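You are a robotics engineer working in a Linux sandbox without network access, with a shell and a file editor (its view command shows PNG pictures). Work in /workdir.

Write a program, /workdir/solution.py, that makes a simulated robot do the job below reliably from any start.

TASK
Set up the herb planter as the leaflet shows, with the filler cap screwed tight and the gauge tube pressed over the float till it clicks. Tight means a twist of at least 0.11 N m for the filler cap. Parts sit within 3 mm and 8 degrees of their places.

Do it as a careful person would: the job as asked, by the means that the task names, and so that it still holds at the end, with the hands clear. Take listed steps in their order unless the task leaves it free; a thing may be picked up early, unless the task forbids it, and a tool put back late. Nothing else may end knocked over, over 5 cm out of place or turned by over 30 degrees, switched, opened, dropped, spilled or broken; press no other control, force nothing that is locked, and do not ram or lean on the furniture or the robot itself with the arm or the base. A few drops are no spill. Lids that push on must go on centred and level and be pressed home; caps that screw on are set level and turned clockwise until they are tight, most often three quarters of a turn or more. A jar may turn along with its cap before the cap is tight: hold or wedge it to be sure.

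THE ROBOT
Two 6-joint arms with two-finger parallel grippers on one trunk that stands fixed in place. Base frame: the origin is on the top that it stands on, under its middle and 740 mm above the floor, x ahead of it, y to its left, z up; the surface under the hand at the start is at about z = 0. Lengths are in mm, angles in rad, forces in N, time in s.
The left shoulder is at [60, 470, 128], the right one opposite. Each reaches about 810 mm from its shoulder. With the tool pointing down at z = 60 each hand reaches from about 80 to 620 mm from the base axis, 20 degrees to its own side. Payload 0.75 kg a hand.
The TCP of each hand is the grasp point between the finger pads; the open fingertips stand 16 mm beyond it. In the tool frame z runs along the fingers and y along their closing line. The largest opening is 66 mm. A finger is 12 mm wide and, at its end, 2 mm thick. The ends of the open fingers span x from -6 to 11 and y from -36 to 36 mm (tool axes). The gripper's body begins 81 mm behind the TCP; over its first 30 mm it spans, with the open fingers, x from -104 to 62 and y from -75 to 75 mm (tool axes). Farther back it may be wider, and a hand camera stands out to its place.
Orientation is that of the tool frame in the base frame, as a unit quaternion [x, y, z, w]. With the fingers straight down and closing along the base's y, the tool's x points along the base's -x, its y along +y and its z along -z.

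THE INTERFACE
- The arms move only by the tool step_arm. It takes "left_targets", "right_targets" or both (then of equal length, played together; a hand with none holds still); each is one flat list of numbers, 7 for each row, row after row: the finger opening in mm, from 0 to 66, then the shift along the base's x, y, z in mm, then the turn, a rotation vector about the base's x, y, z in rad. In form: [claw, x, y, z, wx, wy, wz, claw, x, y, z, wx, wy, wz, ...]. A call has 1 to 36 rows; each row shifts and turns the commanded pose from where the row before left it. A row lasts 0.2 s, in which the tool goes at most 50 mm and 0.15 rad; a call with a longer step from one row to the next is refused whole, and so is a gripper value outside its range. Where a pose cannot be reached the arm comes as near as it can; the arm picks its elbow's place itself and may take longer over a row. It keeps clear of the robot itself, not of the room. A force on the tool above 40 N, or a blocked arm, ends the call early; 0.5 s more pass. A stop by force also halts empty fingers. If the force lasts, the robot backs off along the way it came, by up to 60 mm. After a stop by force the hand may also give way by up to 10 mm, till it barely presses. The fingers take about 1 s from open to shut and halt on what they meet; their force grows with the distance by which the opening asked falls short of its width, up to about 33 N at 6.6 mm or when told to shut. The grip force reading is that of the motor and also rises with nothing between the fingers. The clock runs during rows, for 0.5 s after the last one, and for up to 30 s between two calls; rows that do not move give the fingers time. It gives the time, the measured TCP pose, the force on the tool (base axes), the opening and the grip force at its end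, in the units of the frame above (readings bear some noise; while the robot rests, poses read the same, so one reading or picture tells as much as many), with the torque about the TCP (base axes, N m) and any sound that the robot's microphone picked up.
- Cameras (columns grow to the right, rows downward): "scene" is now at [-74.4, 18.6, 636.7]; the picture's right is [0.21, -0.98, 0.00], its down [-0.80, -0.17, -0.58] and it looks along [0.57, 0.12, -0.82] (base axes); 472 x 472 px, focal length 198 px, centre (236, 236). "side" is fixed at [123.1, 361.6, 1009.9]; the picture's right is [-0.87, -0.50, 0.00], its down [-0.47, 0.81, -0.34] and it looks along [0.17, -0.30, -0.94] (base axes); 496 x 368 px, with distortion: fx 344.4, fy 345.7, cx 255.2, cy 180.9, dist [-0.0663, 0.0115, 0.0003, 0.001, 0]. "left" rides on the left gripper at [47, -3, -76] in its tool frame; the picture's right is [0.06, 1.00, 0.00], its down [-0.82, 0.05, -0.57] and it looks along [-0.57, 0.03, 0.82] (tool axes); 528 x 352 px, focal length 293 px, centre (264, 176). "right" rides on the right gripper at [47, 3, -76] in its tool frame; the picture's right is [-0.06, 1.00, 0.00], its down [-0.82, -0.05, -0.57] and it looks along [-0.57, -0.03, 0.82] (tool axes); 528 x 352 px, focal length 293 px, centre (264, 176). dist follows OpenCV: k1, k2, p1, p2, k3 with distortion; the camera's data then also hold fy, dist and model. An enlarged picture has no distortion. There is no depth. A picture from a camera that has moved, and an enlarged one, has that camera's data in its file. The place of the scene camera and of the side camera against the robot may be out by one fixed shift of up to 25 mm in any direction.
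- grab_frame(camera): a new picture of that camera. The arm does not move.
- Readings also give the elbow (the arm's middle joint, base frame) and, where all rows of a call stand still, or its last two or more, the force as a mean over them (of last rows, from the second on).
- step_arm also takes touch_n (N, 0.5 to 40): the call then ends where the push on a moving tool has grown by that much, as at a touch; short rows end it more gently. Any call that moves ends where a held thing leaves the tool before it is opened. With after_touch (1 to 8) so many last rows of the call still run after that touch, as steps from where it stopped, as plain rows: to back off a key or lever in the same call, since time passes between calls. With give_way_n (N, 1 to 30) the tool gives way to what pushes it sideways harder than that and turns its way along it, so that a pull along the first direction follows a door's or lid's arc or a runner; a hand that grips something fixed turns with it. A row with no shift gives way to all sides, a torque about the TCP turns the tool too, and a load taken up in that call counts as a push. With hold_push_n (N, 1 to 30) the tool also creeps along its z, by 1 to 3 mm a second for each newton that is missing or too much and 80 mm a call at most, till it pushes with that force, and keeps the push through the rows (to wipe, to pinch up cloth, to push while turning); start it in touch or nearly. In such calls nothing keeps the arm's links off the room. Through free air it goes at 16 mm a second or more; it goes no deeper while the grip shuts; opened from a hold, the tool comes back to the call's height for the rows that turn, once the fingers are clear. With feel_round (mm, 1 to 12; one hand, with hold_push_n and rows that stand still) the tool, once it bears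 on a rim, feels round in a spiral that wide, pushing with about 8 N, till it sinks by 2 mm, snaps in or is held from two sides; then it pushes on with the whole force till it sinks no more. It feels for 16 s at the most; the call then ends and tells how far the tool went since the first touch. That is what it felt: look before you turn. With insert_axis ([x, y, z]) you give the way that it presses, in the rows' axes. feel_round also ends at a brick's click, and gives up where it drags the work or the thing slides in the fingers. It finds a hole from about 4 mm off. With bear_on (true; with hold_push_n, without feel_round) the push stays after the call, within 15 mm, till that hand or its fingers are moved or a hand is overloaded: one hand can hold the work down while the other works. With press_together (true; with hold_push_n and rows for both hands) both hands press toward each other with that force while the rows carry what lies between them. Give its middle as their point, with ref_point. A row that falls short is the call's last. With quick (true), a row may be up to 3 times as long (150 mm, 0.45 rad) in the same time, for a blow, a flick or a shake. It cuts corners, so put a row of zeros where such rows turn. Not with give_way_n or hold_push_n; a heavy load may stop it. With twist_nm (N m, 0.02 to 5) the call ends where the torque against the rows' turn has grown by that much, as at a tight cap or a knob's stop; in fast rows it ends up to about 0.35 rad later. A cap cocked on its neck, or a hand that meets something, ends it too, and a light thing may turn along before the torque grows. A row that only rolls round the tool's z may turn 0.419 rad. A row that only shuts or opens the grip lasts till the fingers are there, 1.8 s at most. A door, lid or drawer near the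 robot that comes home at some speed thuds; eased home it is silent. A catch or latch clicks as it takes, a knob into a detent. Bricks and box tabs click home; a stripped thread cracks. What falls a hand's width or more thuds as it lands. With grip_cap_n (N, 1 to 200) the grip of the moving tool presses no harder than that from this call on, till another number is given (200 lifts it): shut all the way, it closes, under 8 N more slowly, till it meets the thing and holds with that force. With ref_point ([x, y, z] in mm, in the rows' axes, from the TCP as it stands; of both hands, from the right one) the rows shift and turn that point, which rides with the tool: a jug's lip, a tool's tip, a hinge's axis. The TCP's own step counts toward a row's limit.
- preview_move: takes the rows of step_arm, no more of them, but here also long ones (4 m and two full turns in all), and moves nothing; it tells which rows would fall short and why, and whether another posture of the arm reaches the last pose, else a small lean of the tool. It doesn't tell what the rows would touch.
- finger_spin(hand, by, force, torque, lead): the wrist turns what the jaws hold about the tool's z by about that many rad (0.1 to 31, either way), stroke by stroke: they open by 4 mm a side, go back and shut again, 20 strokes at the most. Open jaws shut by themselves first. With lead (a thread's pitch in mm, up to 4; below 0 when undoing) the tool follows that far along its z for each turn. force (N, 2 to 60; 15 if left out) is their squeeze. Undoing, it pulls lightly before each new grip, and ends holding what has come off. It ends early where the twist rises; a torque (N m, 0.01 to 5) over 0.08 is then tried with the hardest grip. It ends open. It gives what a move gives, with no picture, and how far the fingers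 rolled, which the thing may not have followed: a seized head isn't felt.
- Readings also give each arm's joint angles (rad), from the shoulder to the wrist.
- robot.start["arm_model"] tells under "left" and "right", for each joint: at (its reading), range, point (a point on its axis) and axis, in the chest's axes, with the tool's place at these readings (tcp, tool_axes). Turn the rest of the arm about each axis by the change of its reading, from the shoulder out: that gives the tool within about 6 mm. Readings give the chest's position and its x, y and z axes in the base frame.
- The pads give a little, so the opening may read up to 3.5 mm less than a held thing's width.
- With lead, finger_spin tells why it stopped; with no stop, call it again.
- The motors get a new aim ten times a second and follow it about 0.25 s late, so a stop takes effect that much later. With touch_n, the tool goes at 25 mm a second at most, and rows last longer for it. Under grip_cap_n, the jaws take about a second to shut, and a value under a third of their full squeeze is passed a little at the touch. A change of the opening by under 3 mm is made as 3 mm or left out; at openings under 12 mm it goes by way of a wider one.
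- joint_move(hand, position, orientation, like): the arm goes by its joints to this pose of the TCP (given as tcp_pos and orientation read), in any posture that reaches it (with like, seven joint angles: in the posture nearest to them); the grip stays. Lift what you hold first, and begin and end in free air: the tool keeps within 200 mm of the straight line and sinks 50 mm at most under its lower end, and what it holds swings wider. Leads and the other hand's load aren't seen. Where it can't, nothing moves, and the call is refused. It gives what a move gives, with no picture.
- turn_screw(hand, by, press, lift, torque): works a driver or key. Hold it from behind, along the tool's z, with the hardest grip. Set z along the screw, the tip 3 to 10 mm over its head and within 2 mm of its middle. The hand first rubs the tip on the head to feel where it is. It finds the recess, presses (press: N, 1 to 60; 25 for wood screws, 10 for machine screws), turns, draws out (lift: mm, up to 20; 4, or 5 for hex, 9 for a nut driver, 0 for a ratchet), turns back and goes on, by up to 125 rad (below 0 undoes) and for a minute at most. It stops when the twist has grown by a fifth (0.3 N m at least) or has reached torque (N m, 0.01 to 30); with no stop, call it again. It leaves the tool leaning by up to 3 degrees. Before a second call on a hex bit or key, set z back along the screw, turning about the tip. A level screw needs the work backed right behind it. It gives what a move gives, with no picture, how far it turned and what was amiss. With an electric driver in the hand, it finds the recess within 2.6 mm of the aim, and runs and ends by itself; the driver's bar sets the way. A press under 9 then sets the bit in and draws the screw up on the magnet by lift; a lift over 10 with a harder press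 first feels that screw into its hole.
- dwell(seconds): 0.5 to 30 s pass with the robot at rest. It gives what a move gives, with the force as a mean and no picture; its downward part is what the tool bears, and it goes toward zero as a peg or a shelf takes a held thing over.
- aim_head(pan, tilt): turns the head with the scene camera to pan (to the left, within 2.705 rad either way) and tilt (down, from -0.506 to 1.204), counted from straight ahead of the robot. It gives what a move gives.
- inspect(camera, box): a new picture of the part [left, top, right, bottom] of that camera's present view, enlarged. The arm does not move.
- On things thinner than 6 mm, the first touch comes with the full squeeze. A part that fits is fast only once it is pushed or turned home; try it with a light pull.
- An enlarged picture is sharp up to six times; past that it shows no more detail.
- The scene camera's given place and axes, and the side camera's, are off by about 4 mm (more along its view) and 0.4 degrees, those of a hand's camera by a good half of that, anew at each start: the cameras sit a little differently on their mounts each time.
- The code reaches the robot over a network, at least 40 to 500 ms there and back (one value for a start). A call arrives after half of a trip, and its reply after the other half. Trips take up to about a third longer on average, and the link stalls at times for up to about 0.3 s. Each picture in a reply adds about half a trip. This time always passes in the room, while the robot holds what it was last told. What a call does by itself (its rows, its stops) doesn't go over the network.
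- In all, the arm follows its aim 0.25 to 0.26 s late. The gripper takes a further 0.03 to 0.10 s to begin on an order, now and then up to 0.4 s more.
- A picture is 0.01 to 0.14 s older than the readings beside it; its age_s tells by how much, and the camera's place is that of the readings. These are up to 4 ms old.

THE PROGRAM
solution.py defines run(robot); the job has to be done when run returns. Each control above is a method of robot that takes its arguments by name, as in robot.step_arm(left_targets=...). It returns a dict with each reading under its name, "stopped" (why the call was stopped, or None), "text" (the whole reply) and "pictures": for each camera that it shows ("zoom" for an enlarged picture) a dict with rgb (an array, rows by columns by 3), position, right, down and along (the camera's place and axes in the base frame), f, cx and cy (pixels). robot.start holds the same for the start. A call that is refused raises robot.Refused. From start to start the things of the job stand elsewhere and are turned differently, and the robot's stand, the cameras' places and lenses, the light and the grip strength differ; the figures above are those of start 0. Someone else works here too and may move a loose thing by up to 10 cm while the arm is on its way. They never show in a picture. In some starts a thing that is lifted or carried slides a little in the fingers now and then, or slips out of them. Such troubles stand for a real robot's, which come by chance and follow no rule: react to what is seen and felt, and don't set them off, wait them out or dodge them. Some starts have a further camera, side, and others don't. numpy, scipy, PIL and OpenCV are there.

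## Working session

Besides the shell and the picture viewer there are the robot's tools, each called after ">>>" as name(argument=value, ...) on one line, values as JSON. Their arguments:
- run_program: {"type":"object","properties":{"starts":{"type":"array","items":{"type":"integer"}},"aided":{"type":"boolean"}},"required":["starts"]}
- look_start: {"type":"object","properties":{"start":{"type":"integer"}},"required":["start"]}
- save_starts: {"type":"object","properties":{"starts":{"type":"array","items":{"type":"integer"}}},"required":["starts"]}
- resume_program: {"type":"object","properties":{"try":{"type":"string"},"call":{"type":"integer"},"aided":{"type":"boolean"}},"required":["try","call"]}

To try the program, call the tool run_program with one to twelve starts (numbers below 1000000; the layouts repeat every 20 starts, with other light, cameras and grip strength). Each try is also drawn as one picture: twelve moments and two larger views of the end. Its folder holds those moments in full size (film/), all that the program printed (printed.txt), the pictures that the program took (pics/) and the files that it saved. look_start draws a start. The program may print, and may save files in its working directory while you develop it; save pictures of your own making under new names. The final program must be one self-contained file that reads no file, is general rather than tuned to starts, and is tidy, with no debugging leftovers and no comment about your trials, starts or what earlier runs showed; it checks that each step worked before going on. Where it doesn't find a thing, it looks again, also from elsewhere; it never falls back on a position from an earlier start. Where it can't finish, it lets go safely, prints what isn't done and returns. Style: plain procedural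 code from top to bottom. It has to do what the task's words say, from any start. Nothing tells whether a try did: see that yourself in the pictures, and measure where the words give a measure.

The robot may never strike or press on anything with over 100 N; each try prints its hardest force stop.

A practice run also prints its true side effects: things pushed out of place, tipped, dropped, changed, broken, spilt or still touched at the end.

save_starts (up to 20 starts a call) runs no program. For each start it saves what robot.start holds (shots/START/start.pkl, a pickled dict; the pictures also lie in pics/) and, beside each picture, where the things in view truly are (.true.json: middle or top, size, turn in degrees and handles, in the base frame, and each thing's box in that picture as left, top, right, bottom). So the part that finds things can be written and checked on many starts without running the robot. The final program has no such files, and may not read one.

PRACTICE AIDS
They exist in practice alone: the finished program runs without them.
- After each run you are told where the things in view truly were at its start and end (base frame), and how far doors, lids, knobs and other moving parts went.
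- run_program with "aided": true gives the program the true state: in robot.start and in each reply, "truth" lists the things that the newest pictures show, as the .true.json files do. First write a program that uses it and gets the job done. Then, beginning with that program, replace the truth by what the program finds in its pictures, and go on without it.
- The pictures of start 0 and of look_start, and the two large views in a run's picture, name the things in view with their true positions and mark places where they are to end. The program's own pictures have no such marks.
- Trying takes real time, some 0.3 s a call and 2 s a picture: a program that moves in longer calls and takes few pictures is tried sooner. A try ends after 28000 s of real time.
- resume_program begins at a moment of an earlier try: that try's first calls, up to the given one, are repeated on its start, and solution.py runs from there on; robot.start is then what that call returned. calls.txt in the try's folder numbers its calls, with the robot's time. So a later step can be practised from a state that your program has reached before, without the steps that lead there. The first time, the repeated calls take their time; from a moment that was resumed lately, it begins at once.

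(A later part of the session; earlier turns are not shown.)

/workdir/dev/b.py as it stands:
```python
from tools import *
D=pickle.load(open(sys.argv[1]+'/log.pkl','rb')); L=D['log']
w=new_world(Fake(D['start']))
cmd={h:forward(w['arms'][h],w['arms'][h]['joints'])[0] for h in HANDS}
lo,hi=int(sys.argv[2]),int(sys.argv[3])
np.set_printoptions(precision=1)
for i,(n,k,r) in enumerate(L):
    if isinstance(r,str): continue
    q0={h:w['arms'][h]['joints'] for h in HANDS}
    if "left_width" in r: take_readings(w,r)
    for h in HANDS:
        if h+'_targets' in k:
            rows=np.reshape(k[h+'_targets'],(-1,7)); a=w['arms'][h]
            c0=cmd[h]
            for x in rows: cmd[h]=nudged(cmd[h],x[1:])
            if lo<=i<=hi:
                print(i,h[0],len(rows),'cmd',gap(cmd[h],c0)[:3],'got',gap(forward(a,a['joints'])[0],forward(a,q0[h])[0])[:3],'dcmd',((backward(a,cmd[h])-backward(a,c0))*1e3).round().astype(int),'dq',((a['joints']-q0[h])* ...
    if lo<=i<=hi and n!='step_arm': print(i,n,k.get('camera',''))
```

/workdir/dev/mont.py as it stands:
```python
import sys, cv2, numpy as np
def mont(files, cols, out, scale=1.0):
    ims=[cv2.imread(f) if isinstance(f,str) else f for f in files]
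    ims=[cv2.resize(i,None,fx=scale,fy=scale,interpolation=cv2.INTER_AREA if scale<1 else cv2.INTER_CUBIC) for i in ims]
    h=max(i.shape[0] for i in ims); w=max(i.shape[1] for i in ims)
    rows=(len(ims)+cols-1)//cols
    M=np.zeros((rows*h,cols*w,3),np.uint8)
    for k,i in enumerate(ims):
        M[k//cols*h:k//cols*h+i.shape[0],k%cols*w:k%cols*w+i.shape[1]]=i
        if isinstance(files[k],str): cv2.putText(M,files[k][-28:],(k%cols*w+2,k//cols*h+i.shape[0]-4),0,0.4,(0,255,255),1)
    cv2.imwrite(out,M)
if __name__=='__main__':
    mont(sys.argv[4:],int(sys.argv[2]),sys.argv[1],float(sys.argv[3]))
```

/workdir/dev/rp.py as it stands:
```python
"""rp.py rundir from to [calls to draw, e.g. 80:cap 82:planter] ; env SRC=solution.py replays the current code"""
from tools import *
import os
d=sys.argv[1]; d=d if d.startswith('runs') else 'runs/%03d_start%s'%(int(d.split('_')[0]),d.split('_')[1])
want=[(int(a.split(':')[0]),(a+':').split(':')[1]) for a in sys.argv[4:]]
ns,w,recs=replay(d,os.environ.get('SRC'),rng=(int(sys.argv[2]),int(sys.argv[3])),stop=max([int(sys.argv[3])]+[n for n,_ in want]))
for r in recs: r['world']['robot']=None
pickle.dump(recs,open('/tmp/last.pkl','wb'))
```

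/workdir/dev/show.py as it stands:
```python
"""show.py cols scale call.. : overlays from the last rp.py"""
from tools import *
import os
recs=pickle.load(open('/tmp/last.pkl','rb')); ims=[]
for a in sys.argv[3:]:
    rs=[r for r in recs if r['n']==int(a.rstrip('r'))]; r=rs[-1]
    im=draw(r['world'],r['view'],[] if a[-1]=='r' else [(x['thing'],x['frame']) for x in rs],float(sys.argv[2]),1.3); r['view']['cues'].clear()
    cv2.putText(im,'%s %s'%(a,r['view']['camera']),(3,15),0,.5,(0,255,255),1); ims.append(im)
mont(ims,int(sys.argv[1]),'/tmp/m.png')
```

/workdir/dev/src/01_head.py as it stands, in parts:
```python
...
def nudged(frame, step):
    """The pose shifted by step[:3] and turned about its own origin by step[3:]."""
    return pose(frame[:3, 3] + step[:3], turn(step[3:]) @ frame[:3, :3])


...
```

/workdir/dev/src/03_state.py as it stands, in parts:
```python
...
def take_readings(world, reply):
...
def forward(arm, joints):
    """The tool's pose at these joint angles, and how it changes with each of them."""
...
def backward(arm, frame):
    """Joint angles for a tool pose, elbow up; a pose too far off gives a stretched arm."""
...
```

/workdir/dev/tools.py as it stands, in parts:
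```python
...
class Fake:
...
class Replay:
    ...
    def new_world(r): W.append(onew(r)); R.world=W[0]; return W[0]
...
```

>>> run_program(starts=[12,14,3,7], aided=true)

```text
start 12: the program ran to its end; ended at 276 s after 129 calls; force stops 0; side effects: planter marker parsley is still touched; picture: runs/012_start12/film.png
truly, at the start (base frame, mm): herb planter middle [334.0, 60.0, 35.0], turned -79.0 degrees; orange basil pot middle [314.0, 312.0, 35.0], turned -84.0 degrees; orange basil marker middle [220.0, 398.0, 45.0], turned -84.0 degrees; small cloche middle [420.0, -227.0, 37.0], turned -92.0 degrees; blue parsley pot middle [229.0, 304.0, 35.0], turned -84.0 degrees; blue parsley marker middle [389.0, 415.0, 45.0], turned -84.0 degrees; small cloche middle [335.0, -225.0, 37.0], turned -92.0 degrees; yellow chives pot middle [399.0, 320.0, 35.0], turned -84.0 degrees; yellow chives marker middle [305.0, 407.0, 45.0], turned -84.0 degrees; small cloche middle [250.0, -222.0, 37.0], turned -92.0 degrees; red-tipped float middle [332.0, -320.0, 35.0], turned -92.0 degrees; gauge tube middle [417.0, -322.0, 38.0], turned -92.0 degrees; filler cap middle [247.0, -317.0, 13.0], turned -92.0 degrees; grey parts tray middle [334.0, -265.0, 8.0], turned -92.0 degrees; grey parts tray middle [310.0, 352.0, 10.0], turned -84.0 degrees
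truly, at the end (base frame, mm): herb planter middle [333.0, 61.0, 35.0], turned -79.0 degrees; orange basil pot middle [314.0, 312.0, 35.0], turned -84.0 degrees; orange basil marker middle [220.0, 398.0, 45.0], turned -84.0 degrees; small cloche middle [420.0, -227.0, 37.0], turned -92.0 degrees; blue parsley pot middle [229.0, 304.0, 35.0], turned -84.0 degrees; blue parsley marker middle [362.0, 104.0, 114.0], turned -79.0 degrees; small cloche middle [335.0, -225.0, 37.0], turned -92.0 degrees; yellow chives pot middle [398.0, 320.0, 35.0], turned -84.0 degrees; yellow chives marker middle [305.0, 407.0, 45.0], turned -84.0 degrees; small cloche middle [250.0, -222.0, 37.0], turned -92.0 degrees; red-tipped float middle [332.0, -320.0, 35.0], turned -92.0 degrees; gauge tube middle [417.0, -322.0, 38.0], turned -92.0 degrees; filler cap middle [247.0, -317.0, 13.0], turned -92.0 degrees; planter leaflet middle [569.0, 79.0, 133.0], turned -92.0 degrees; grey parts tray middle [310.0, 352.0, 10.0], turned -84.0 degrees; grey parts tray middle [334.0, -265.0, 8.0], turned -92.0 degrees
tilt 0.15 w 4.8
S 0.5,-0.3,-0.3 > -0.6,-0.8,-3.7 > -13.4 slip 0.1 0.0
L 7.1,2.0,1.4 > -1.1,-0.5,-6.4 > -13.8 slip 0.8 0.6
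['the left tool went since the first touch: [1.0, 0.8, -13.7]', 'stopped in row 1 (left hand): it sank and bears again, or is held from two sides; the commanded pose is now the measured one']
F 1.2,-0.6,1.4 > 0.1,0.6,-13.6 > -13.7 slip 0.2 0.1
S 0.4,-0.5,-0.6 > -0.5,-0.4,-3.1 > -12.3 slip 0.0 0.0
L 5.5,2.0,1.2 > -1.0,-1.2,-5.2 > -13.6 slip 0.1 0.1
F 1.4,-0.5,1.1 > -0.1,0.1,-13.6 > -13.9 slip 0.0 0.0
S 0.8,-0.8,-0.8 > -0.4,-0.9,-1.8 > -1.8 slip 0.1 0.1
L 4.9,1.4,0.6 > -1.4,-0.6,-3.9 > -13.1 slip 1.2 1.0
 F -2.5,1.7,1.8 F 0.2,2.3,6.8 F 0.2,-1.0,3.7 F -0.6,2.9,4.1 F -0.1,0.5,5.6
F 0.1,-0.1,-1.0 > -1.0,-0.3,-13.8 > -14.1 slip 1.8 1.5
S 0.6,-1.7,0.4 > -0.4,-0.5,-2.8 > -13.4 slip 0.2 0.1
L 4.2,2.8,0.9 > -1.1,-1.0,-4.8 > -13.5 slip 0.1 0.1
F -0.1,-0.7,-2.2 > -1.7,-1.7,-13.8 > -14.4 slip 0.0 0.1
planter [339.3  59.1]

start 14: the program ran to its end; ended at 299 s after 131 calls; force stops 0; side effects: planter marker parsley is still touched; picture: runs/012_start14/film.png
truly, at the start (base frame, mm): herb planter middle [322.0, 120.0, 35.0], turned -4.0 degrees; orange basil pot middle [367.0, 350.0, 35.0], turned -89.0 degrees; orange basil marker middle [281.0, 444.0, 45.0], turned -89.0 degrees; small cloche middle [448.0, -188.0, 37.0], turned -87.0 degrees; blue parsley pot middle [282.0, 349.0, 35.0], turned -89.0 degrees; blue parsley marker middle [451.0, 446.0, 45.0], turned -89.0 degrees; small cloche middle [363.0, -193.0, 37.0], turned -87.0 degrees; yellow chives pot middle [452.0, 351.0, 35.0], turned -89.0 degrees; yellow chives marker middle [366.0, 445.0, 45.0], turned -89.0 degrees; small cloche middle [278.0, -198.0, 37.0], turned -87.0 degrees; red-tipped float middle [368.0, -288.0, 35.0], turned -87.0 degrees; gauge tube middle [453.0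, -283.0, 38.0], turned -87.0 degrees; filler cap middle [284.0, -293.0, 13.0], turned -87.0 degrees; grey parts tray middle [366.0, 390.0, 10.0], turned -89.0 degrees; grey parts tray middle [365.0, -233.0, 8.0], turned -87.0 degrees; planter leaflet middle [633.0, 117.0, 133.0], turned -90.0 degrees
truly, at the end (base frame, mm): herb planter middle [320.0, 123.0, 35.0], turned -4.0 degrees; orange basil pot middle [367.0, 350.0, 35.0], turned -89.0 degrees; orange basil marker middle [281.0, 444.0, 45.0], turned -89.0 degrees; small cloche middle [448.0, -188.0, 37.0], turned -87.0 degrees; blue parsley pot middle [282.0, 349.0, 35.0], turned -89.0 degrees; blue parsley marker middle [282.0, 160.0, 117.0], turned -4.0 degrees; small cloche middle [363.0, -193.0, 37.0], turned -87.0 degrees; yellow chives pot middle [452.0, 351.0, 35.0], turned -89.0 degrees; yellow chives marker middle [366.0, 445.0, 45.0], turned -89.0 degrees; small cloche middle [278.0, -198.0, 37.0], turned -87.0 degrees; red-tipped float middle [368.0, -288.0, 35.0], turned -87.0 degrees; gauge tube middle [453.0, -283.0, 38.0], turned -87.0 degrees; filler cap middle [284.0, -293.0, 13.0], turned -87.0 degrees; grey parts tray middle [366.0, 390.0, 10.0], turned -89.0 degrees; planter leaflet middle [633.0, 117.0, 133.0], turned -90.0 degrees; grey parts tray middle [365.0, -233.0, 8.0], turned -87.0 degrees
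tilt 0.15 w 4.8
S 0.3,-0.2,-1.1 > -1.6,0.1,-3.2 > -13.8 slip 1.7 1.3
L 6.1,-3.0,1.4 > -0.5,0.7,-6.5 > -13.9 slip 0.2 0.1
['the left tool went since the first touch: [-1.7, 2.4, -0.3]']
F -0.2,-0.3,-0.5 > -0.0,0.7,-14.2 > -14.2 slip 0.1 0.1
S 0.6,0.0,-0.3 > 2.1,0.6,0.1 > 0.1 slip 1.9 1.5
L 5.9,-2.2,1.3 > -1.8,0.1,-6.0 > -14.2 slip 1.7 1.4
F 1.3,1.3,-0.1 > -1.0,-0.9,-14.0 > -14.2 slip 0.2 0.1
S -0.1,0.2,-2.1 > -0.5,0.5,-3.2 > -14.2 slip 0.3 0.2
 F -2.7,0.5,5.5 F 1.3,-0.4,5.6 F -0.3,-1.0,5.3 F -0.6,1.3,5.3 F -0.4,0.5,8.5
L 6.3,-1.6,0.0 > -0.7,0.7,-6.7 > -14.3 slip 0.1 0.1
F 0.5,0.0,-1.7 > -0.8,0.1,-14.2 > -14.5 slip 0.0 0.0
S -0.3,-0.7,-0.9 > -2.4,0.1,-4.0 > -14.2 slip 0.1 0.0
L 4.9,-2.3,1.2 > -1.9,0.1,-6.8 > -14.2 slip 1.7 1.4
F 0.6,0.1,-1.9 > -1.2,-0.7,-14.5 > -14.7 slip 0.3 0.1
planter [327.7 116.7]

start 3: the program ran to its end; ended at 280 s after 134 calls; force stops 0; side effects: planter marker parsley is still touched; picture: runs/012_start3/film.png
truly, at the start (base frame, mm): herb planter middle [387.0, 110.0, 35.0], turned -98.0 degrees; orange basil pot middle [368.0, 348.0, 35.0], turned -92.0 degrees; orange basil marker middle [286.0, 446.0, 45.0], turned -92.0 degrees; small cloche middle [445.0, -150.0, 37.0], turned -90.0 degrees; blue parsley pot middle [283.0, 351.0, 35.0], turned -92.0 degrees; blue parsley marker middle [456.0, 440.0, 45.0], turned -92.0 degrees; small cloche middle [360.0, -150.0, 37.0], turned -90.0 degrees; yellow chives pot middle [453.0, 345.0, 35.0], turned -92.0 degrees; yellow chives marker middle [371.0, 443.0, 45.0], turned -92.0 degrees; small cloche middle [275.0, -150.0, 37.0], turned -90.0 degrees; red-tipped float middle [360.0, -245.0, 35.0], turned -90.0 degrees; gauge tube middle [445.0, -245.0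, 38.0], turned -90.0 degrees; filler cap middle [275.0, -245.0, 13.0], turned -90.0 degrees; planter leaflet middle [621.0, 138.0, 133.0], turned -88.0 degrees; grey parts tray middle [360.0, -190.0, 8.0], turned -90.0 degrees; grey parts tray middle [369.0, 388.0, 10.0], turned -92.0 degrees
truly, at the end (base frame, mm): herb planter middle [384.0, 113.0, 35.0], turned -97.0 degrees; orange basil pot middle [367.0, 348.0, 35.0], turned -92.0 degrees; orange basil marker middle [285.0, 446.0, 45.0], turned -92.0 degrees; small cloche middle [445.0, -150.0, 37.0], turned -90.0 degrees; blue parsley pot middle [282.0, 351.0, 35.0], turned -92.0 degrees; blue parsley marker middle [423.0, 145.0, 117.0], turned 83.0 degrees; small cloche middle [360.0, -150.0, 37.0], turned -90.0 degrees; yellow chives pot middle [452.0, 346.0, 35.0], turned -92.0 degrees; yellow chives marker middle [370.0, 443.0, 45.0], turned -92.0 degrees; small cloche middle [275.0, -150.0, 37.0], turned -90.0 degrees; red-tipped float middle [360.0, -245.0, 35.0], turned -90.0 degrees; gauge tube middle [445.0, -245.0, 38.0], turned -90.0 degrees; filler cap middle [275.0, -245.0, 13.0], turned -90.0 degrees; planter leaflet middle [621.0, 138.0, 133.0], turned -88.0 degrees; grey parts tray middle [368.0, 388.0, 10.0], turned -92.0 degrees; grey parts tray middle [360.0, -190.0, 8.0], turned -90.0 degrees
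tilt 0.15 w 4.8
S 0.5,0.1,-2.2 > 0.7,0.1,-5.0 > -13.4 slip 0.1 0.1
L -4.7,-2.2,1.1 > 3.8,0.7,-4.3 > -13.3 slip 2.4 2.1
['the left tool went since the first touch: [-0.7, 0.5, -13.8]', 'stopped in row 1 (left hand): it sank and bears again, or is held from two sides; the commanded pose is now the measured one']
F -1.8,-1.3,0.1 > -0.6,-0.5,-13.9 > -14.0 slip 0.2 0.1
S -1.8,-0.1,-0.0 > 0.4,1.0,-4.4 > -13.9 slip 0.1 0.1
L -5.4,-2.9,0.8 > 2.8,0.6,-3.7 > -13.1 slip 2.1 1.8
F -2.5,0.3,0.6 > 0.8,0.7,-13.7 > -13.9 slip 2.5 2.0
S -1.3,-1.8,1.6 > 1.4,-0.1,-4.2 > -11.7 slip 1.6 1.1
 F -2.7,1.9,1.5 F 1.1,1.5,7.9 F 0.5,-1.4,8.0 F -0.9,3.4,9.3 F -0.5,2.3,8.3
L -6.4,-2.9,1.0 > 1.7,0.6,-3.8 > -12.4 slip 1.5 1.2
F -0.3,-0.1,-0.3 > 0.2,-0.3,-13.8 > -13.8 slip 1.0 0.3
S 0.2,0.1,-0.3 > 0.4,0.5,-1.4 > -1.4 slip 0.3 0.2
L -5.0,-3.5,1.6 > 2.0,0.7,-4.8 > -13.3 slip 1.4 1.2
F 0.2,-0.1,0.4 > 0.6,0.9,-14.3 > -14.4 slip 0.3 0.1
planter [387.3 115.1]

start 7: the program ran to its end; ended at 303 s after 133 calls; force stops 0; side effects: planter marker parsley is still touched; picture: runs/012_start7/film.png
truly, at the start (base frame, mm): herb planter middle [293.0, 181.0, 35.0], turned -2.0 degrees; orange basil pot middle [360.0, 358.0, 35.0], turned -89.0 degrees; orange basil marker middle [273.0, 451.0, 45.0], turned -89.0 degrees; small cloche middle [445.0, -150.0, 37.0], turned -90.0 degrees; blue parsley pot middle [275.0, 356.0, 35.0], turned -89.0 degrees; blue parsley marker middle [443.0, 455.0, 45.0], turned -89.0 degrees; small cloche middle [360.0, -150.0, 37.0], turned -90.0 degrees; yellow chives pot middle [445.0, 360.0, 35.0], turned -89.0 degrees; yellow chives marker middle [358.0, 453.0, 45.0], turned -89.0 degrees; small cloche middle [275.0, -150.0, 37.0],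 turned -90.0 degrees; red-tipped float middle [360.0, -245.0, 35.0], turned -90.0 degrees; gauge tube middle [445.0, -245.0, 38.0], turned -90.0 degrees; filler cap middle [275.0, -245.0, 13.0], turned -90.0 degrees; grey parts tray middle [360.0, -190.0, 8.0], turned -90.0 degrees; planter leaflet middle [610.0, 122.0, 133.0], turned -89.0 degrees; grey parts tray middle [359.0, 398.0, 10.0], turned -89.0 degrees
truly, at the end (base frame, mm): herb planter middle [289.0, 185.0, 35.0], turned -2.0 degrees; orange basil pot middle [360.0, 358.0, 35.0], turned -89.0 degrees; orange basil marker middle [273.0, 451.0, 45.0], turned -89.0 degrees; small cloche middle [445.0, -150.0, 37.0], turned -90.0 degrees; blue parsley pot middle [275.0, 356.0, 35.0], turned -89.0 degrees; blue parsley marker middle [258.0, 228.0, 120.0], turned -1.0 degrees; small cloche middle [360.0, -150.0, 37.0], turned -90.0 degrees; yellow chives pot middle [445.0, 360.0, 35.0], turned -89.0 degrees; yellow chives marker middle [358.0, 453.0, 45.0], turned -89.0 degrees; small cloche middle [275.0, -150.0, 37.0], turned -90.0 degrees; red-tipped float middle [360.0, -245.0, 35.0], turned -90.0 degrees; gauge tube middle [445.0, -245.0, 38.0], turned -90.0 degrees; filler cap middle [275.0, -245.0, 13.0], turned -90.0 degrees; grey parts tray middle [359.0, 398.0, 10.0], turned -89.0 degrees; planter leaflet middle [610.0, 122.0, 133.0], turned -89.0 degrees; grey parts tray middle [360.0, -190.0, 8.0], turned -90.0 degrees
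tilt 0.15 w 4.9
S -0.2,2.0,0.4 > -2.4,0.1,-2.0 > -2.0 slip 2.2 2.0
L 6.0,-6.0,1.2 > -1.2,0.1,-6.4 > -13.9 slip 1.7 1.3
['the left tool went since the first touch: [3.9, 1.7, -0.7]']
F 1.1,-0.2,-1.6 > 4.1,0.4,-16.3 > -16.0 slip 0.5 0.4
S 0.2,-0.1,-2.7 > -4.3,2.0,1.1 > 1.1 slip 6.1 1.6
L 5.8,-3.3,0.6 > -2.1,0.3,-6.6 > -13.9 slip 2.4 1.7
F -0.2,-0.7,-2.4 > 2.3,0.2,-14.2 > -14.3 slip 0.2 0.2
S 0.6,-1.6,-0.9 > -3.3,2.5,0.5 > 0.5 slip 4.5 3.5
L 4.0,-3.8,1.5 > -2.0,0.3,-6.9 > -13.9 slip 2.5 1.8
 F -3.3,0.6,7.9 F -1.2,1.4,9.3 F -2.0,-0.5,8.8 F -3.3,3.1,10.3 F -2.8,0.8,10.9
F -0.0,0.1,-4.2 > 2.9,0.5,-15.0 > -15.2 slip 0.2 0.2
S -0.0,-0.5,-3.2 > -1.1,-0.1,-2.6 > -14.0 slip 0.3 0.2
L 5.8,-4.9,2.2 > -1.5,0.2,-6.8 > -14.1 slip 0.9 0.8
F 0.9,-0.8,-3.3 > 2.0,0.2,-14.9 > -14.6 slip 0.2 0.3
planter [290.6 178.8]
```

```bash
cd /workdir
cat > dev/a.py <<'E'
from tools import *
D=pickle.load(open('runs/010_start12/log.pkl','rb')); L=D['log']; last={}
for i,(n,k,r) in enumerate(L):
    for t in r.get('truth') or []:
        if (t['name']=='gauge tube' and i>322) or (t['name']=='filler cap' and 60<i<80) or (t['name'].endswith('float') and i>290):
            s=str({a:b for a,b in t.items() if a not in('box','name','size')})
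            if last.get(t['name'])!=s: print(i,n,t['name'],s[:200]); last[t['name']]=s
print([t for t in L[-1][2]['truth'] if 'planter' in t['name']][0])
E
python3 dev/a.py; python3 dev/b.py runs/010_start12 335 340 | cut -c1-220; python3 dev/rp.py 10_12 320 353 | cut -c1-220; python3 dev/show.py 3 1.2 339r 340r 351r 352r
```

```text
61 step_arm filler cap {'centre': [329.0, -55.0, 75.0], 'yaw': -81.0, 'tilt': 0, 'foot_top_z': [66.0, 83.0]}
62 step_arm filler cap {'centre': [329.0, -54.0, 78.0], 'yaw': -81.0, 'tilt': 0, 'foot_top_z': [70.0, 87.0]}
63 step_arm filler cap {'centre': [329.0, -53.0, 78.0], 'yaw': -80.0, 'tilt': 0, 'foot_top_z': [70.0, 86.0]}
65 step_arm filler cap {'centre': [329.0, -54.0, 78.0], 'yaw': -81.0, 'tilt': 0, 'foot_top_z': [70.0, 86.0]}
66 step_arm filler cap {'centre': [329.0, -53.0, 78.0], 'yaw': -81.0, 'tilt': 0, 'foot_top_z': [69.0, 86.0]}
67 step_arm filler cap {'centre': [329.0, -53.0, 77.0], 'yaw': -81.0, 'tilt': 0, 'foot_top_z': [69.0, 86.0]}
68 step_arm filler cap {'centre': [329.0, -55.0, 76.0], 'yaw': -81.0, 'tilt': 0, 'foot_top_z': [67.0, 84.0]}
69 step_arm filler cap {'centre': [330.0, -53.0, 80.0], 'yaw': -81.0, 'tilt': 0, 'foot_top_z': [71.0, 88.0]}
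70 step_arm filler cap {'centre': [329.0, -53.0, 71.0], 'yaw': -81.0, 'tilt': 0, 'foot_top_z': [62.0, 79.0]}
73 finger_spin filler cap {'centre': [328.0, -53.0, 65.0], 'yaw': -45.0, 'tilt': 0, 'foot_top_z': [57.0, 73.0]}
291 step_arm red-tipped float {'centre': [381.0, -44.0, 94.0], 'yaw': -22.0, 'tilt': 1, 'foot_top_z': [65.0, 124.0]}
292 step_arm red-tipped float {'centre': [381.0, -42.0, 97.0], 'yaw': -22.0, 'tilt': 0, 'foot_top_z': [67.0, 126.0]}
293 step_arm red-tipped float {'centre': [382.0, -44.0, 96.0], 'yaw': -22.0, 'tilt': 0, 'foot_top_z': [66.0, 126.0]}
294 step_arm red-tipped float {'centre': [383.0, -44.0, 94.0], 'yaw': -22.0, 'tilt': 1, 'foot_top_z': [65.0, 124.0]}
295 step_arm red-tipped float {'centre': [382.0, -43.0, 74.0], 'yaw': -22.0, 'tilt': 1, 'foot_top_z': [44.0, 103.0]}
298 step_arm red-tipped float {'centre': [382.0, -44.0, 74.0], 'yaw': -22.0, 'tilt': 0, 'foot_top_z': [44.0, 103.0]}
323 inspect gauge tube {'centre': [381.0, -45.0, 142.0], 'yaw': -67.0, 'tilt': 1, 'foot_top_z': [108.0, 175.0]}
324 step_arm gauge tube {'centre': [383.0, -44.0, 137.0], 'yaw': -67.0, 'tilt': 0, 'foot_top_z': [104.0, 170.0]}
325 step_arm gauge tube {'centre': [383.0, -43.0, 139.0], 'yaw': -67.0, 'tilt': 0, 'foot_top_z': [106.0, 173.0]}
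326 step_arm gauge tube {'centre': [380.0, -44.0, 136.0], 'yaw': -67.0, 'tilt': 1, 'foot_top_z': [103.0, 169.0]}
327 step_arm gauge tube {'centre': [382.0, -44.0, 137.0], 'yaw': -67.0, 'tilt': 1, 'foot_top_z': [103.0, 170.0]}
328 inspect gauge tube {'centre': [383.0, -44.0, 137.0], 'yaw': -67.0, 'tilt': 1, 'foot_top_z': [104.0, 170.0]}
329 step_arm gauge tube {'centre': [384.0, -44.0, 133.0], 'yaw': -67.0, 'tilt': 0, 'foot_top_z': [100.0, 166.0]}
330 step_arm gauge tube {'centre': [383.0, -43.0, 136.0], 'yaw': -67.0, 'tilt': 0, 'foot_top_z': [102.0, 169.0]}
331 step_arm gauge tube {'centre': [381.0, -45.0, 135.0], 'yaw': -67.0, 'tilt': 1, 'foot_top_z': [102.0, 168.0]}
332 step_arm gauge tube {'centre': [382.0, -43.0, 134.0], 'yaw': -67.0, 'tilt': 1, 'foot_top_z': [101.0, 167.0]}
333 step_arm gauge tube {'centre': [383.0, -43.0, 134.0], 'yaw': -67.0, 'tilt': 0, 'foot_top_z': [101.0, 167.0]}
334 step_arm gauge tube {'centre': [382.0, -44.0, 99.0], 'yaw': -67.0, 'tilt': 1, 'foot_top_z': [66.0, 132.0]}
335 step_arm gauge tube {'centre': [382.0, -44.0, 97.0], 'yaw': -67.0, 'tilt': 1, 'foot_top_z': [64.0, 131.0]}
337 step_arm gauge tube {'centre': [383.0, -42.0, 96.0], 'yaw': -66.0, 'tilt': 5, 'foot_top_z': [62.0, 131.0]}
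338 inspect gauge tube {'centre': [383.0, -41.0, 96.0], 'yaw': -66.0, 'tilt': 5, 'foot_top_z': [62.0, 131.0]}
340 step_arm gauge tube {'centre': [383.0, -42.0, 96.0], 'yaw': -66.0, 'tilt': 5, 'foot_top_z': [62.0, 131.0]}
341 step_arm gauge tube {'centre': [383.0, -42.0, 96.0], 'yaw': -66.0, 'tilt': 5, 'foot_top_z': [62.0, 130.0]}
342 step_arm gauge tube {'centre': [383.0, -42.0, 96.0], 'yaw': -67.0, 'tilt': 5, 'foot_top_z': [62.0, 131.0]}
343 step_arm gauge tube {'centre': [382.0, -44.0, 97.0], 'yaw': -68.0, 'tilt': 1, 'foot_top_z': [64.0, 130.0]}
344 step_arm gauge tube {'centre': [383.0, -42.0, 96.0], 'yaw': -68.0, 'tilt': 5, 'foot_top_z': [62.0, 130.0]}
345 step_arm gauge tube {'centre': [383.0, -42.0, 96.0], 'yaw': -68.0, 'tilt': 4, 'foot_top_z': [62.0, 130.0]}
346 step_arm red-tipped float {'centre': [382.0, -43.0, 74.0], 'yaw': -22.0, 'tilt': 3, 'foot_top_z': [44.0, 104.0]}
346 step_arm gauge tube {'centre': [384.0, -39.0, 99.0], 'yaw': -69.0, 'tilt': 5, 'foot_top_z': [65.0, 133.0]}
347 step_arm red-tipped float {'centre': [382.0, -43.0, 74.0], 'yaw': -17.0, 'tilt': 0, 'foot_top_z': [44.0, 103.0]}
347 step_arm gauge tube {'centre': [383.0, -42.0, 91.0], 'yaw': -79.0, 'tilt': 2, 'foot_top_z': [57.0, 124.0]}
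348 step_arm gauge tube {'centre': [382.0, -43.0, 90.0], 'yaw': -79.0, 'tilt': 0, 'foot_top_z': [57.0, 123.0]}
{'name': 'herb planter', 'centre': [333.0, 59.0, 35.0], 'size': [290.0, 112.0, 70.0], 'yaw': -79.0, 'tilt': 0, 'foot_top_z': [0.0, 70.0]}
335 r 2 cmd [ 2.8 -1.2 -1.2] got [ 0.4  0.6 -1.4] dcmd [-8  1  2  7 -6  6] dq [ 0  0  5  0 -9  3] lag [   -5    -9    66    -3   -80 -2540] F [-1  1  1] 
336 inspect right
337 r 4 cmd [ -0.4  -1.1 -11.6] got [ 1.6  3.1 -3.3] dcmd [ -3   9  22   7 -23  -8] dq [ -4   0  13  13 -33  -5] lag [   -4     1    75    -9   -71 -2543] F [ 3  4 12] 
338 inspect left
339 inspect right
340 r 1 cmd [0. 0. 0.] got [-0.1  0.  -0.2] dcmd [0 0 0 0 0 0] dq [0 0 0 0 0 0] lag [   -4     0    75    -9   -71 -2543] F [ 2  4 11] 

322 scene: planter 0.94 s4 0.0mm | tube 0.46 s5 1.1mm | z109.7 l0.8 at [111.7  29.1] err [ 2.6 -1.6  0.2] tilt 1
323 left: planter 0.89 s3 0.1mm | tube 0.79 s19 2.1mm | z111.2 l1.0 at [111.5  27.8] err [ 1.3 -1.5  1.7] tilt 1
324 right: planter 0.83 s12 0.9mm | tube 0.64 s5 0.2mm | z111.1 l0.9 at [111.4  27.8] err [ 1.4 -1.5  1.6] tilt 1
329 right: planter 0.80 s6 0.5mm | tube 0.63 s3 0.1mm | z106.1 l0.1 at [109.9  29.6] err [ 0.4 -1.1  1.6] tilt 1
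337 right: planter 0.67 s10 0.8mm | tube 0.57 s10 0.1mm | z66.4 l0.3 at [109.8  28.8] err [ 0.6 -1.   1.9] tilt 1
339 left: planter 0.90 s5 0.1mm | tube 0.39 s85/0.70 s10 7.4mm | z65.2 l6.8 at [111.2  28.7] err [ 1.3 -1.9  1.4] tilt 5
340 right: planter 0.71 s3 0.5mm | tube 0.69 s6 2.2mm | z63.7 l5.8 at [109.7  29.5] err [ 1.7 -0.9  0. ] tilt 5
340>>   foot z 63.7 width 21.4
342>>   push 6 None [1.3, 2.4, 13.4] [382.9 -45.5  63.8] [-0. -2.  3. -0. -0. -2.] []
343>>   push 12 None [2.0, 0.4, 15.9] [383.3 -45.6  63.8] [-2.  2. -3.  3.  5.  2.] []
344>>   push 18 None [4.0, 3.9, 17.6] [381.3 -49.3  64.2] [ -3. -11.  17.   3.   2.   0.] []
345>>   push 24 None [2.1, 1.0, 25.6] [382.5 -46.5  61.3] [-2.  4. -0.  3.  5. -7.] []
346>>   push 30 None [6.2, 5.4, 26.3] [382.2 -46.8  61.1] [-2.  5. -0.  3.  7. -5.] []
347>>   push 0 None [-0.4, 0.2, -0.7] [384.8 -43.2  64.4] [  5.   2.  -4. -11.  -5.  18.] []
351 right: tube 0.34 s15 4.4mm | z64.8 l8.0 at [110.7  27.9] err [2.8 0.3 7. ] tilt 0
352 left: NO tube 0.12 s-1 0.0mm | z64.8 l8.0 at [110.7  27.9] err [2.8 0.3 7. ] tilt 0
352>>   rests [110.7  27.9  64.9] lean 8.0
skips 0
```

View /tmp/m.png

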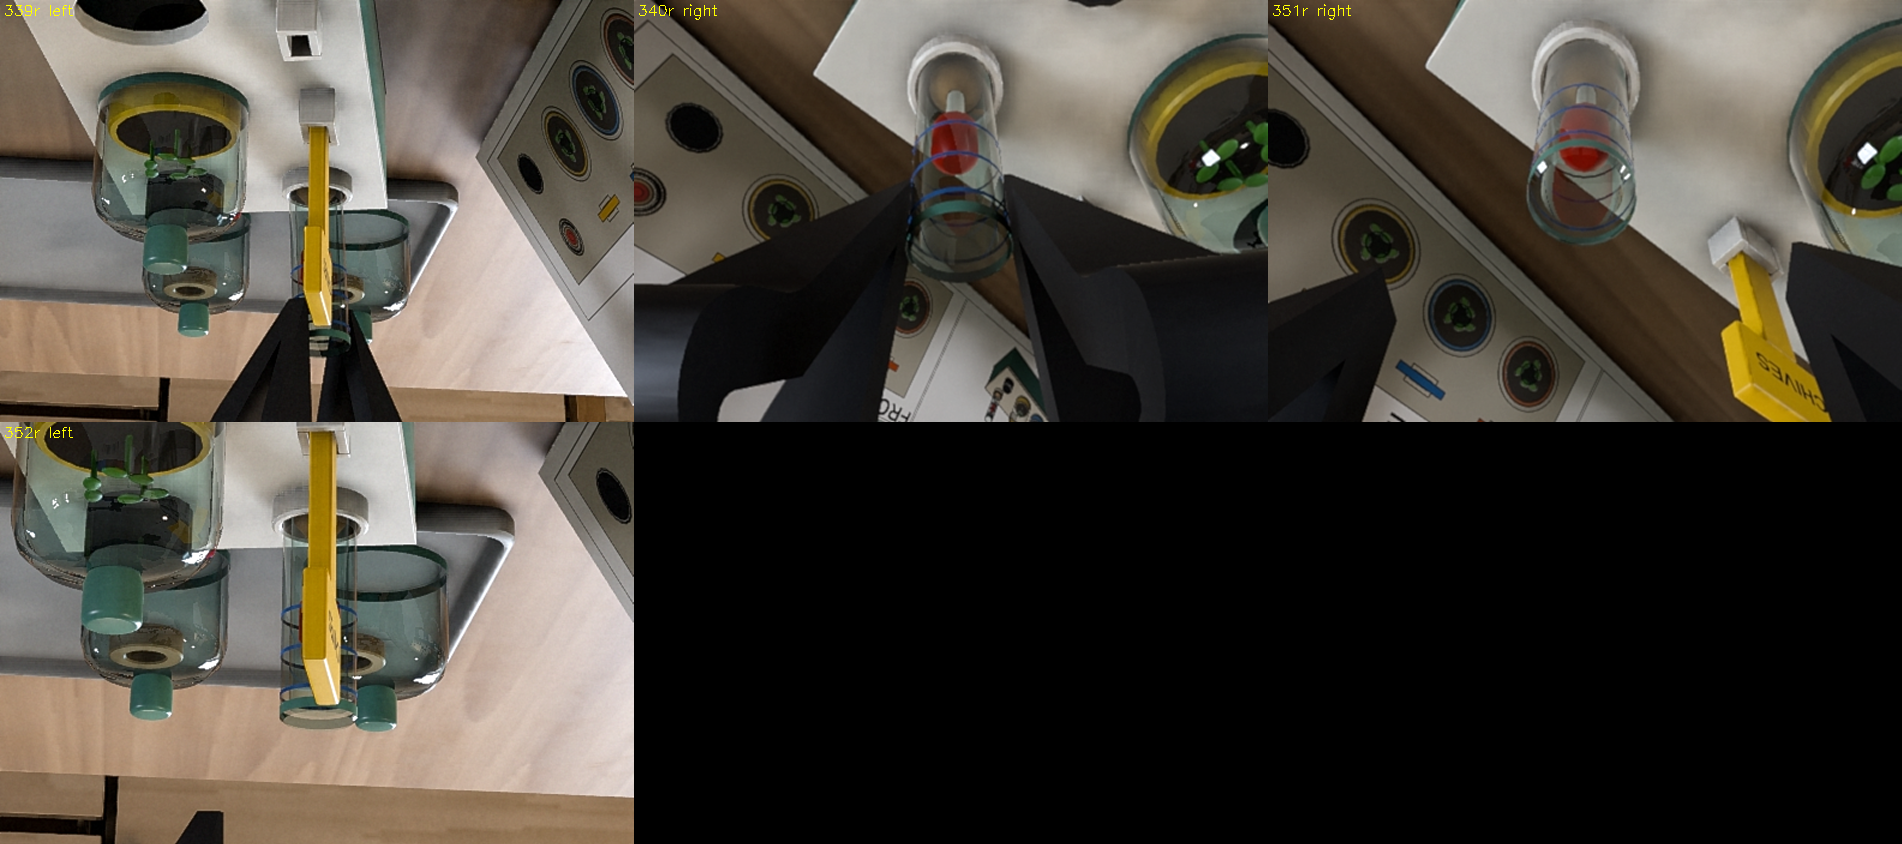

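```bash
cd /workdir && ls runs/012_start12 && tail -3 runs/012_start12/calls.txt | cut -c1-200 && cat > dev/a.py <<'E'
from tools import *
for s in (12,14,7):
  D=pickle.load(open(f'runs/012_start{s}/log.pkl','rb')); L=D['log']; w=new_world(Fake(D['start'])); a=w['arms']['left']; cmd=None; c=0
  for i,(n,k,r) in enumerate(L):
    if 'left_width' not in r: continue
    t0=w['reply']['time_s']; take_readings(w,r)
    if 'feel_round' in k: cmd=forward(a,a['joints'])[0]; c=0; print('\n',s,i,'%.0fs'%(r['time_s']-t0),(r['stopped'] or '-')[30:70],np.round(r['left_wrist_force']),end='')
    elif cmd is not None and c<4:
        for x in np.reshape(k['left_targets'],(-1,7)): cmd=nudged(cmd,x[1:])
        c+=1
        if c in(2,4): print(((backward(a,cmd)-a['joints'])*1e3).round().astype(int),end='')
E
python3 dev/a.py
```

```text
calls.txt
film
film.png
log.pkl
pics
printed.txt
solution.py
127 271.8 s inspect
128 273.6 s step_arm
129 275.8 s step_arm

 12 56 6s it sank and bears again, or is held from [ 1. -0. -1.][ -3 -14 -15   5  13  -4][ 2  8  3  1 -1  3]
 12 77 8s it sank and bears again, or is held from [-0. -0.  1.][  2 -21  -5  -2   8  -3][0 6 4 1 3 0]
 12 102 18s  [-0.  0.  0.][  3 -26 -11  -3   3  -2][ 3  2  0 -2 -6 -3]
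 12 125 18s  [ 1. -1. -0.][ -2 -25 -10   5  -1 -10]
 14 57 18s  [ 4. -1.  3.][ 10 -18 -13  13   0  -6][14  1  0 14 -6 -8]
 14 78 9s it sank and bears again, or is held from [-1.  0.  5.][  1 -19   0   0  -1  -1][ 4  9  2 -4  1  3]
 14 104 18s  [ 2. -1.  7.][ -1 -21 -17  10   1  -7][ 4  1 -4 11 -3 -7]
 14 127 19s  [3. 3. 5.][  8 -21 -13  17   7  -7]
 7 55 19s  [-5. -2.  5.][-23 -17 -12 -10   4  -5][-31 -15   1 -10  -1  -8]
 7 77 19s  [-2. -3.  2.][ -9 -15 -12 -14   1   1][ -8   3  -3 -16  -1   8]
 7 104 18s  [-2. -2. -0.][-13 -16 -11 -12   2  -1][-19 -15   3  -5   6  -5]
 7 129 18s  [-4. -0.  5.][-17 -17  -9 -12   0   3]
```

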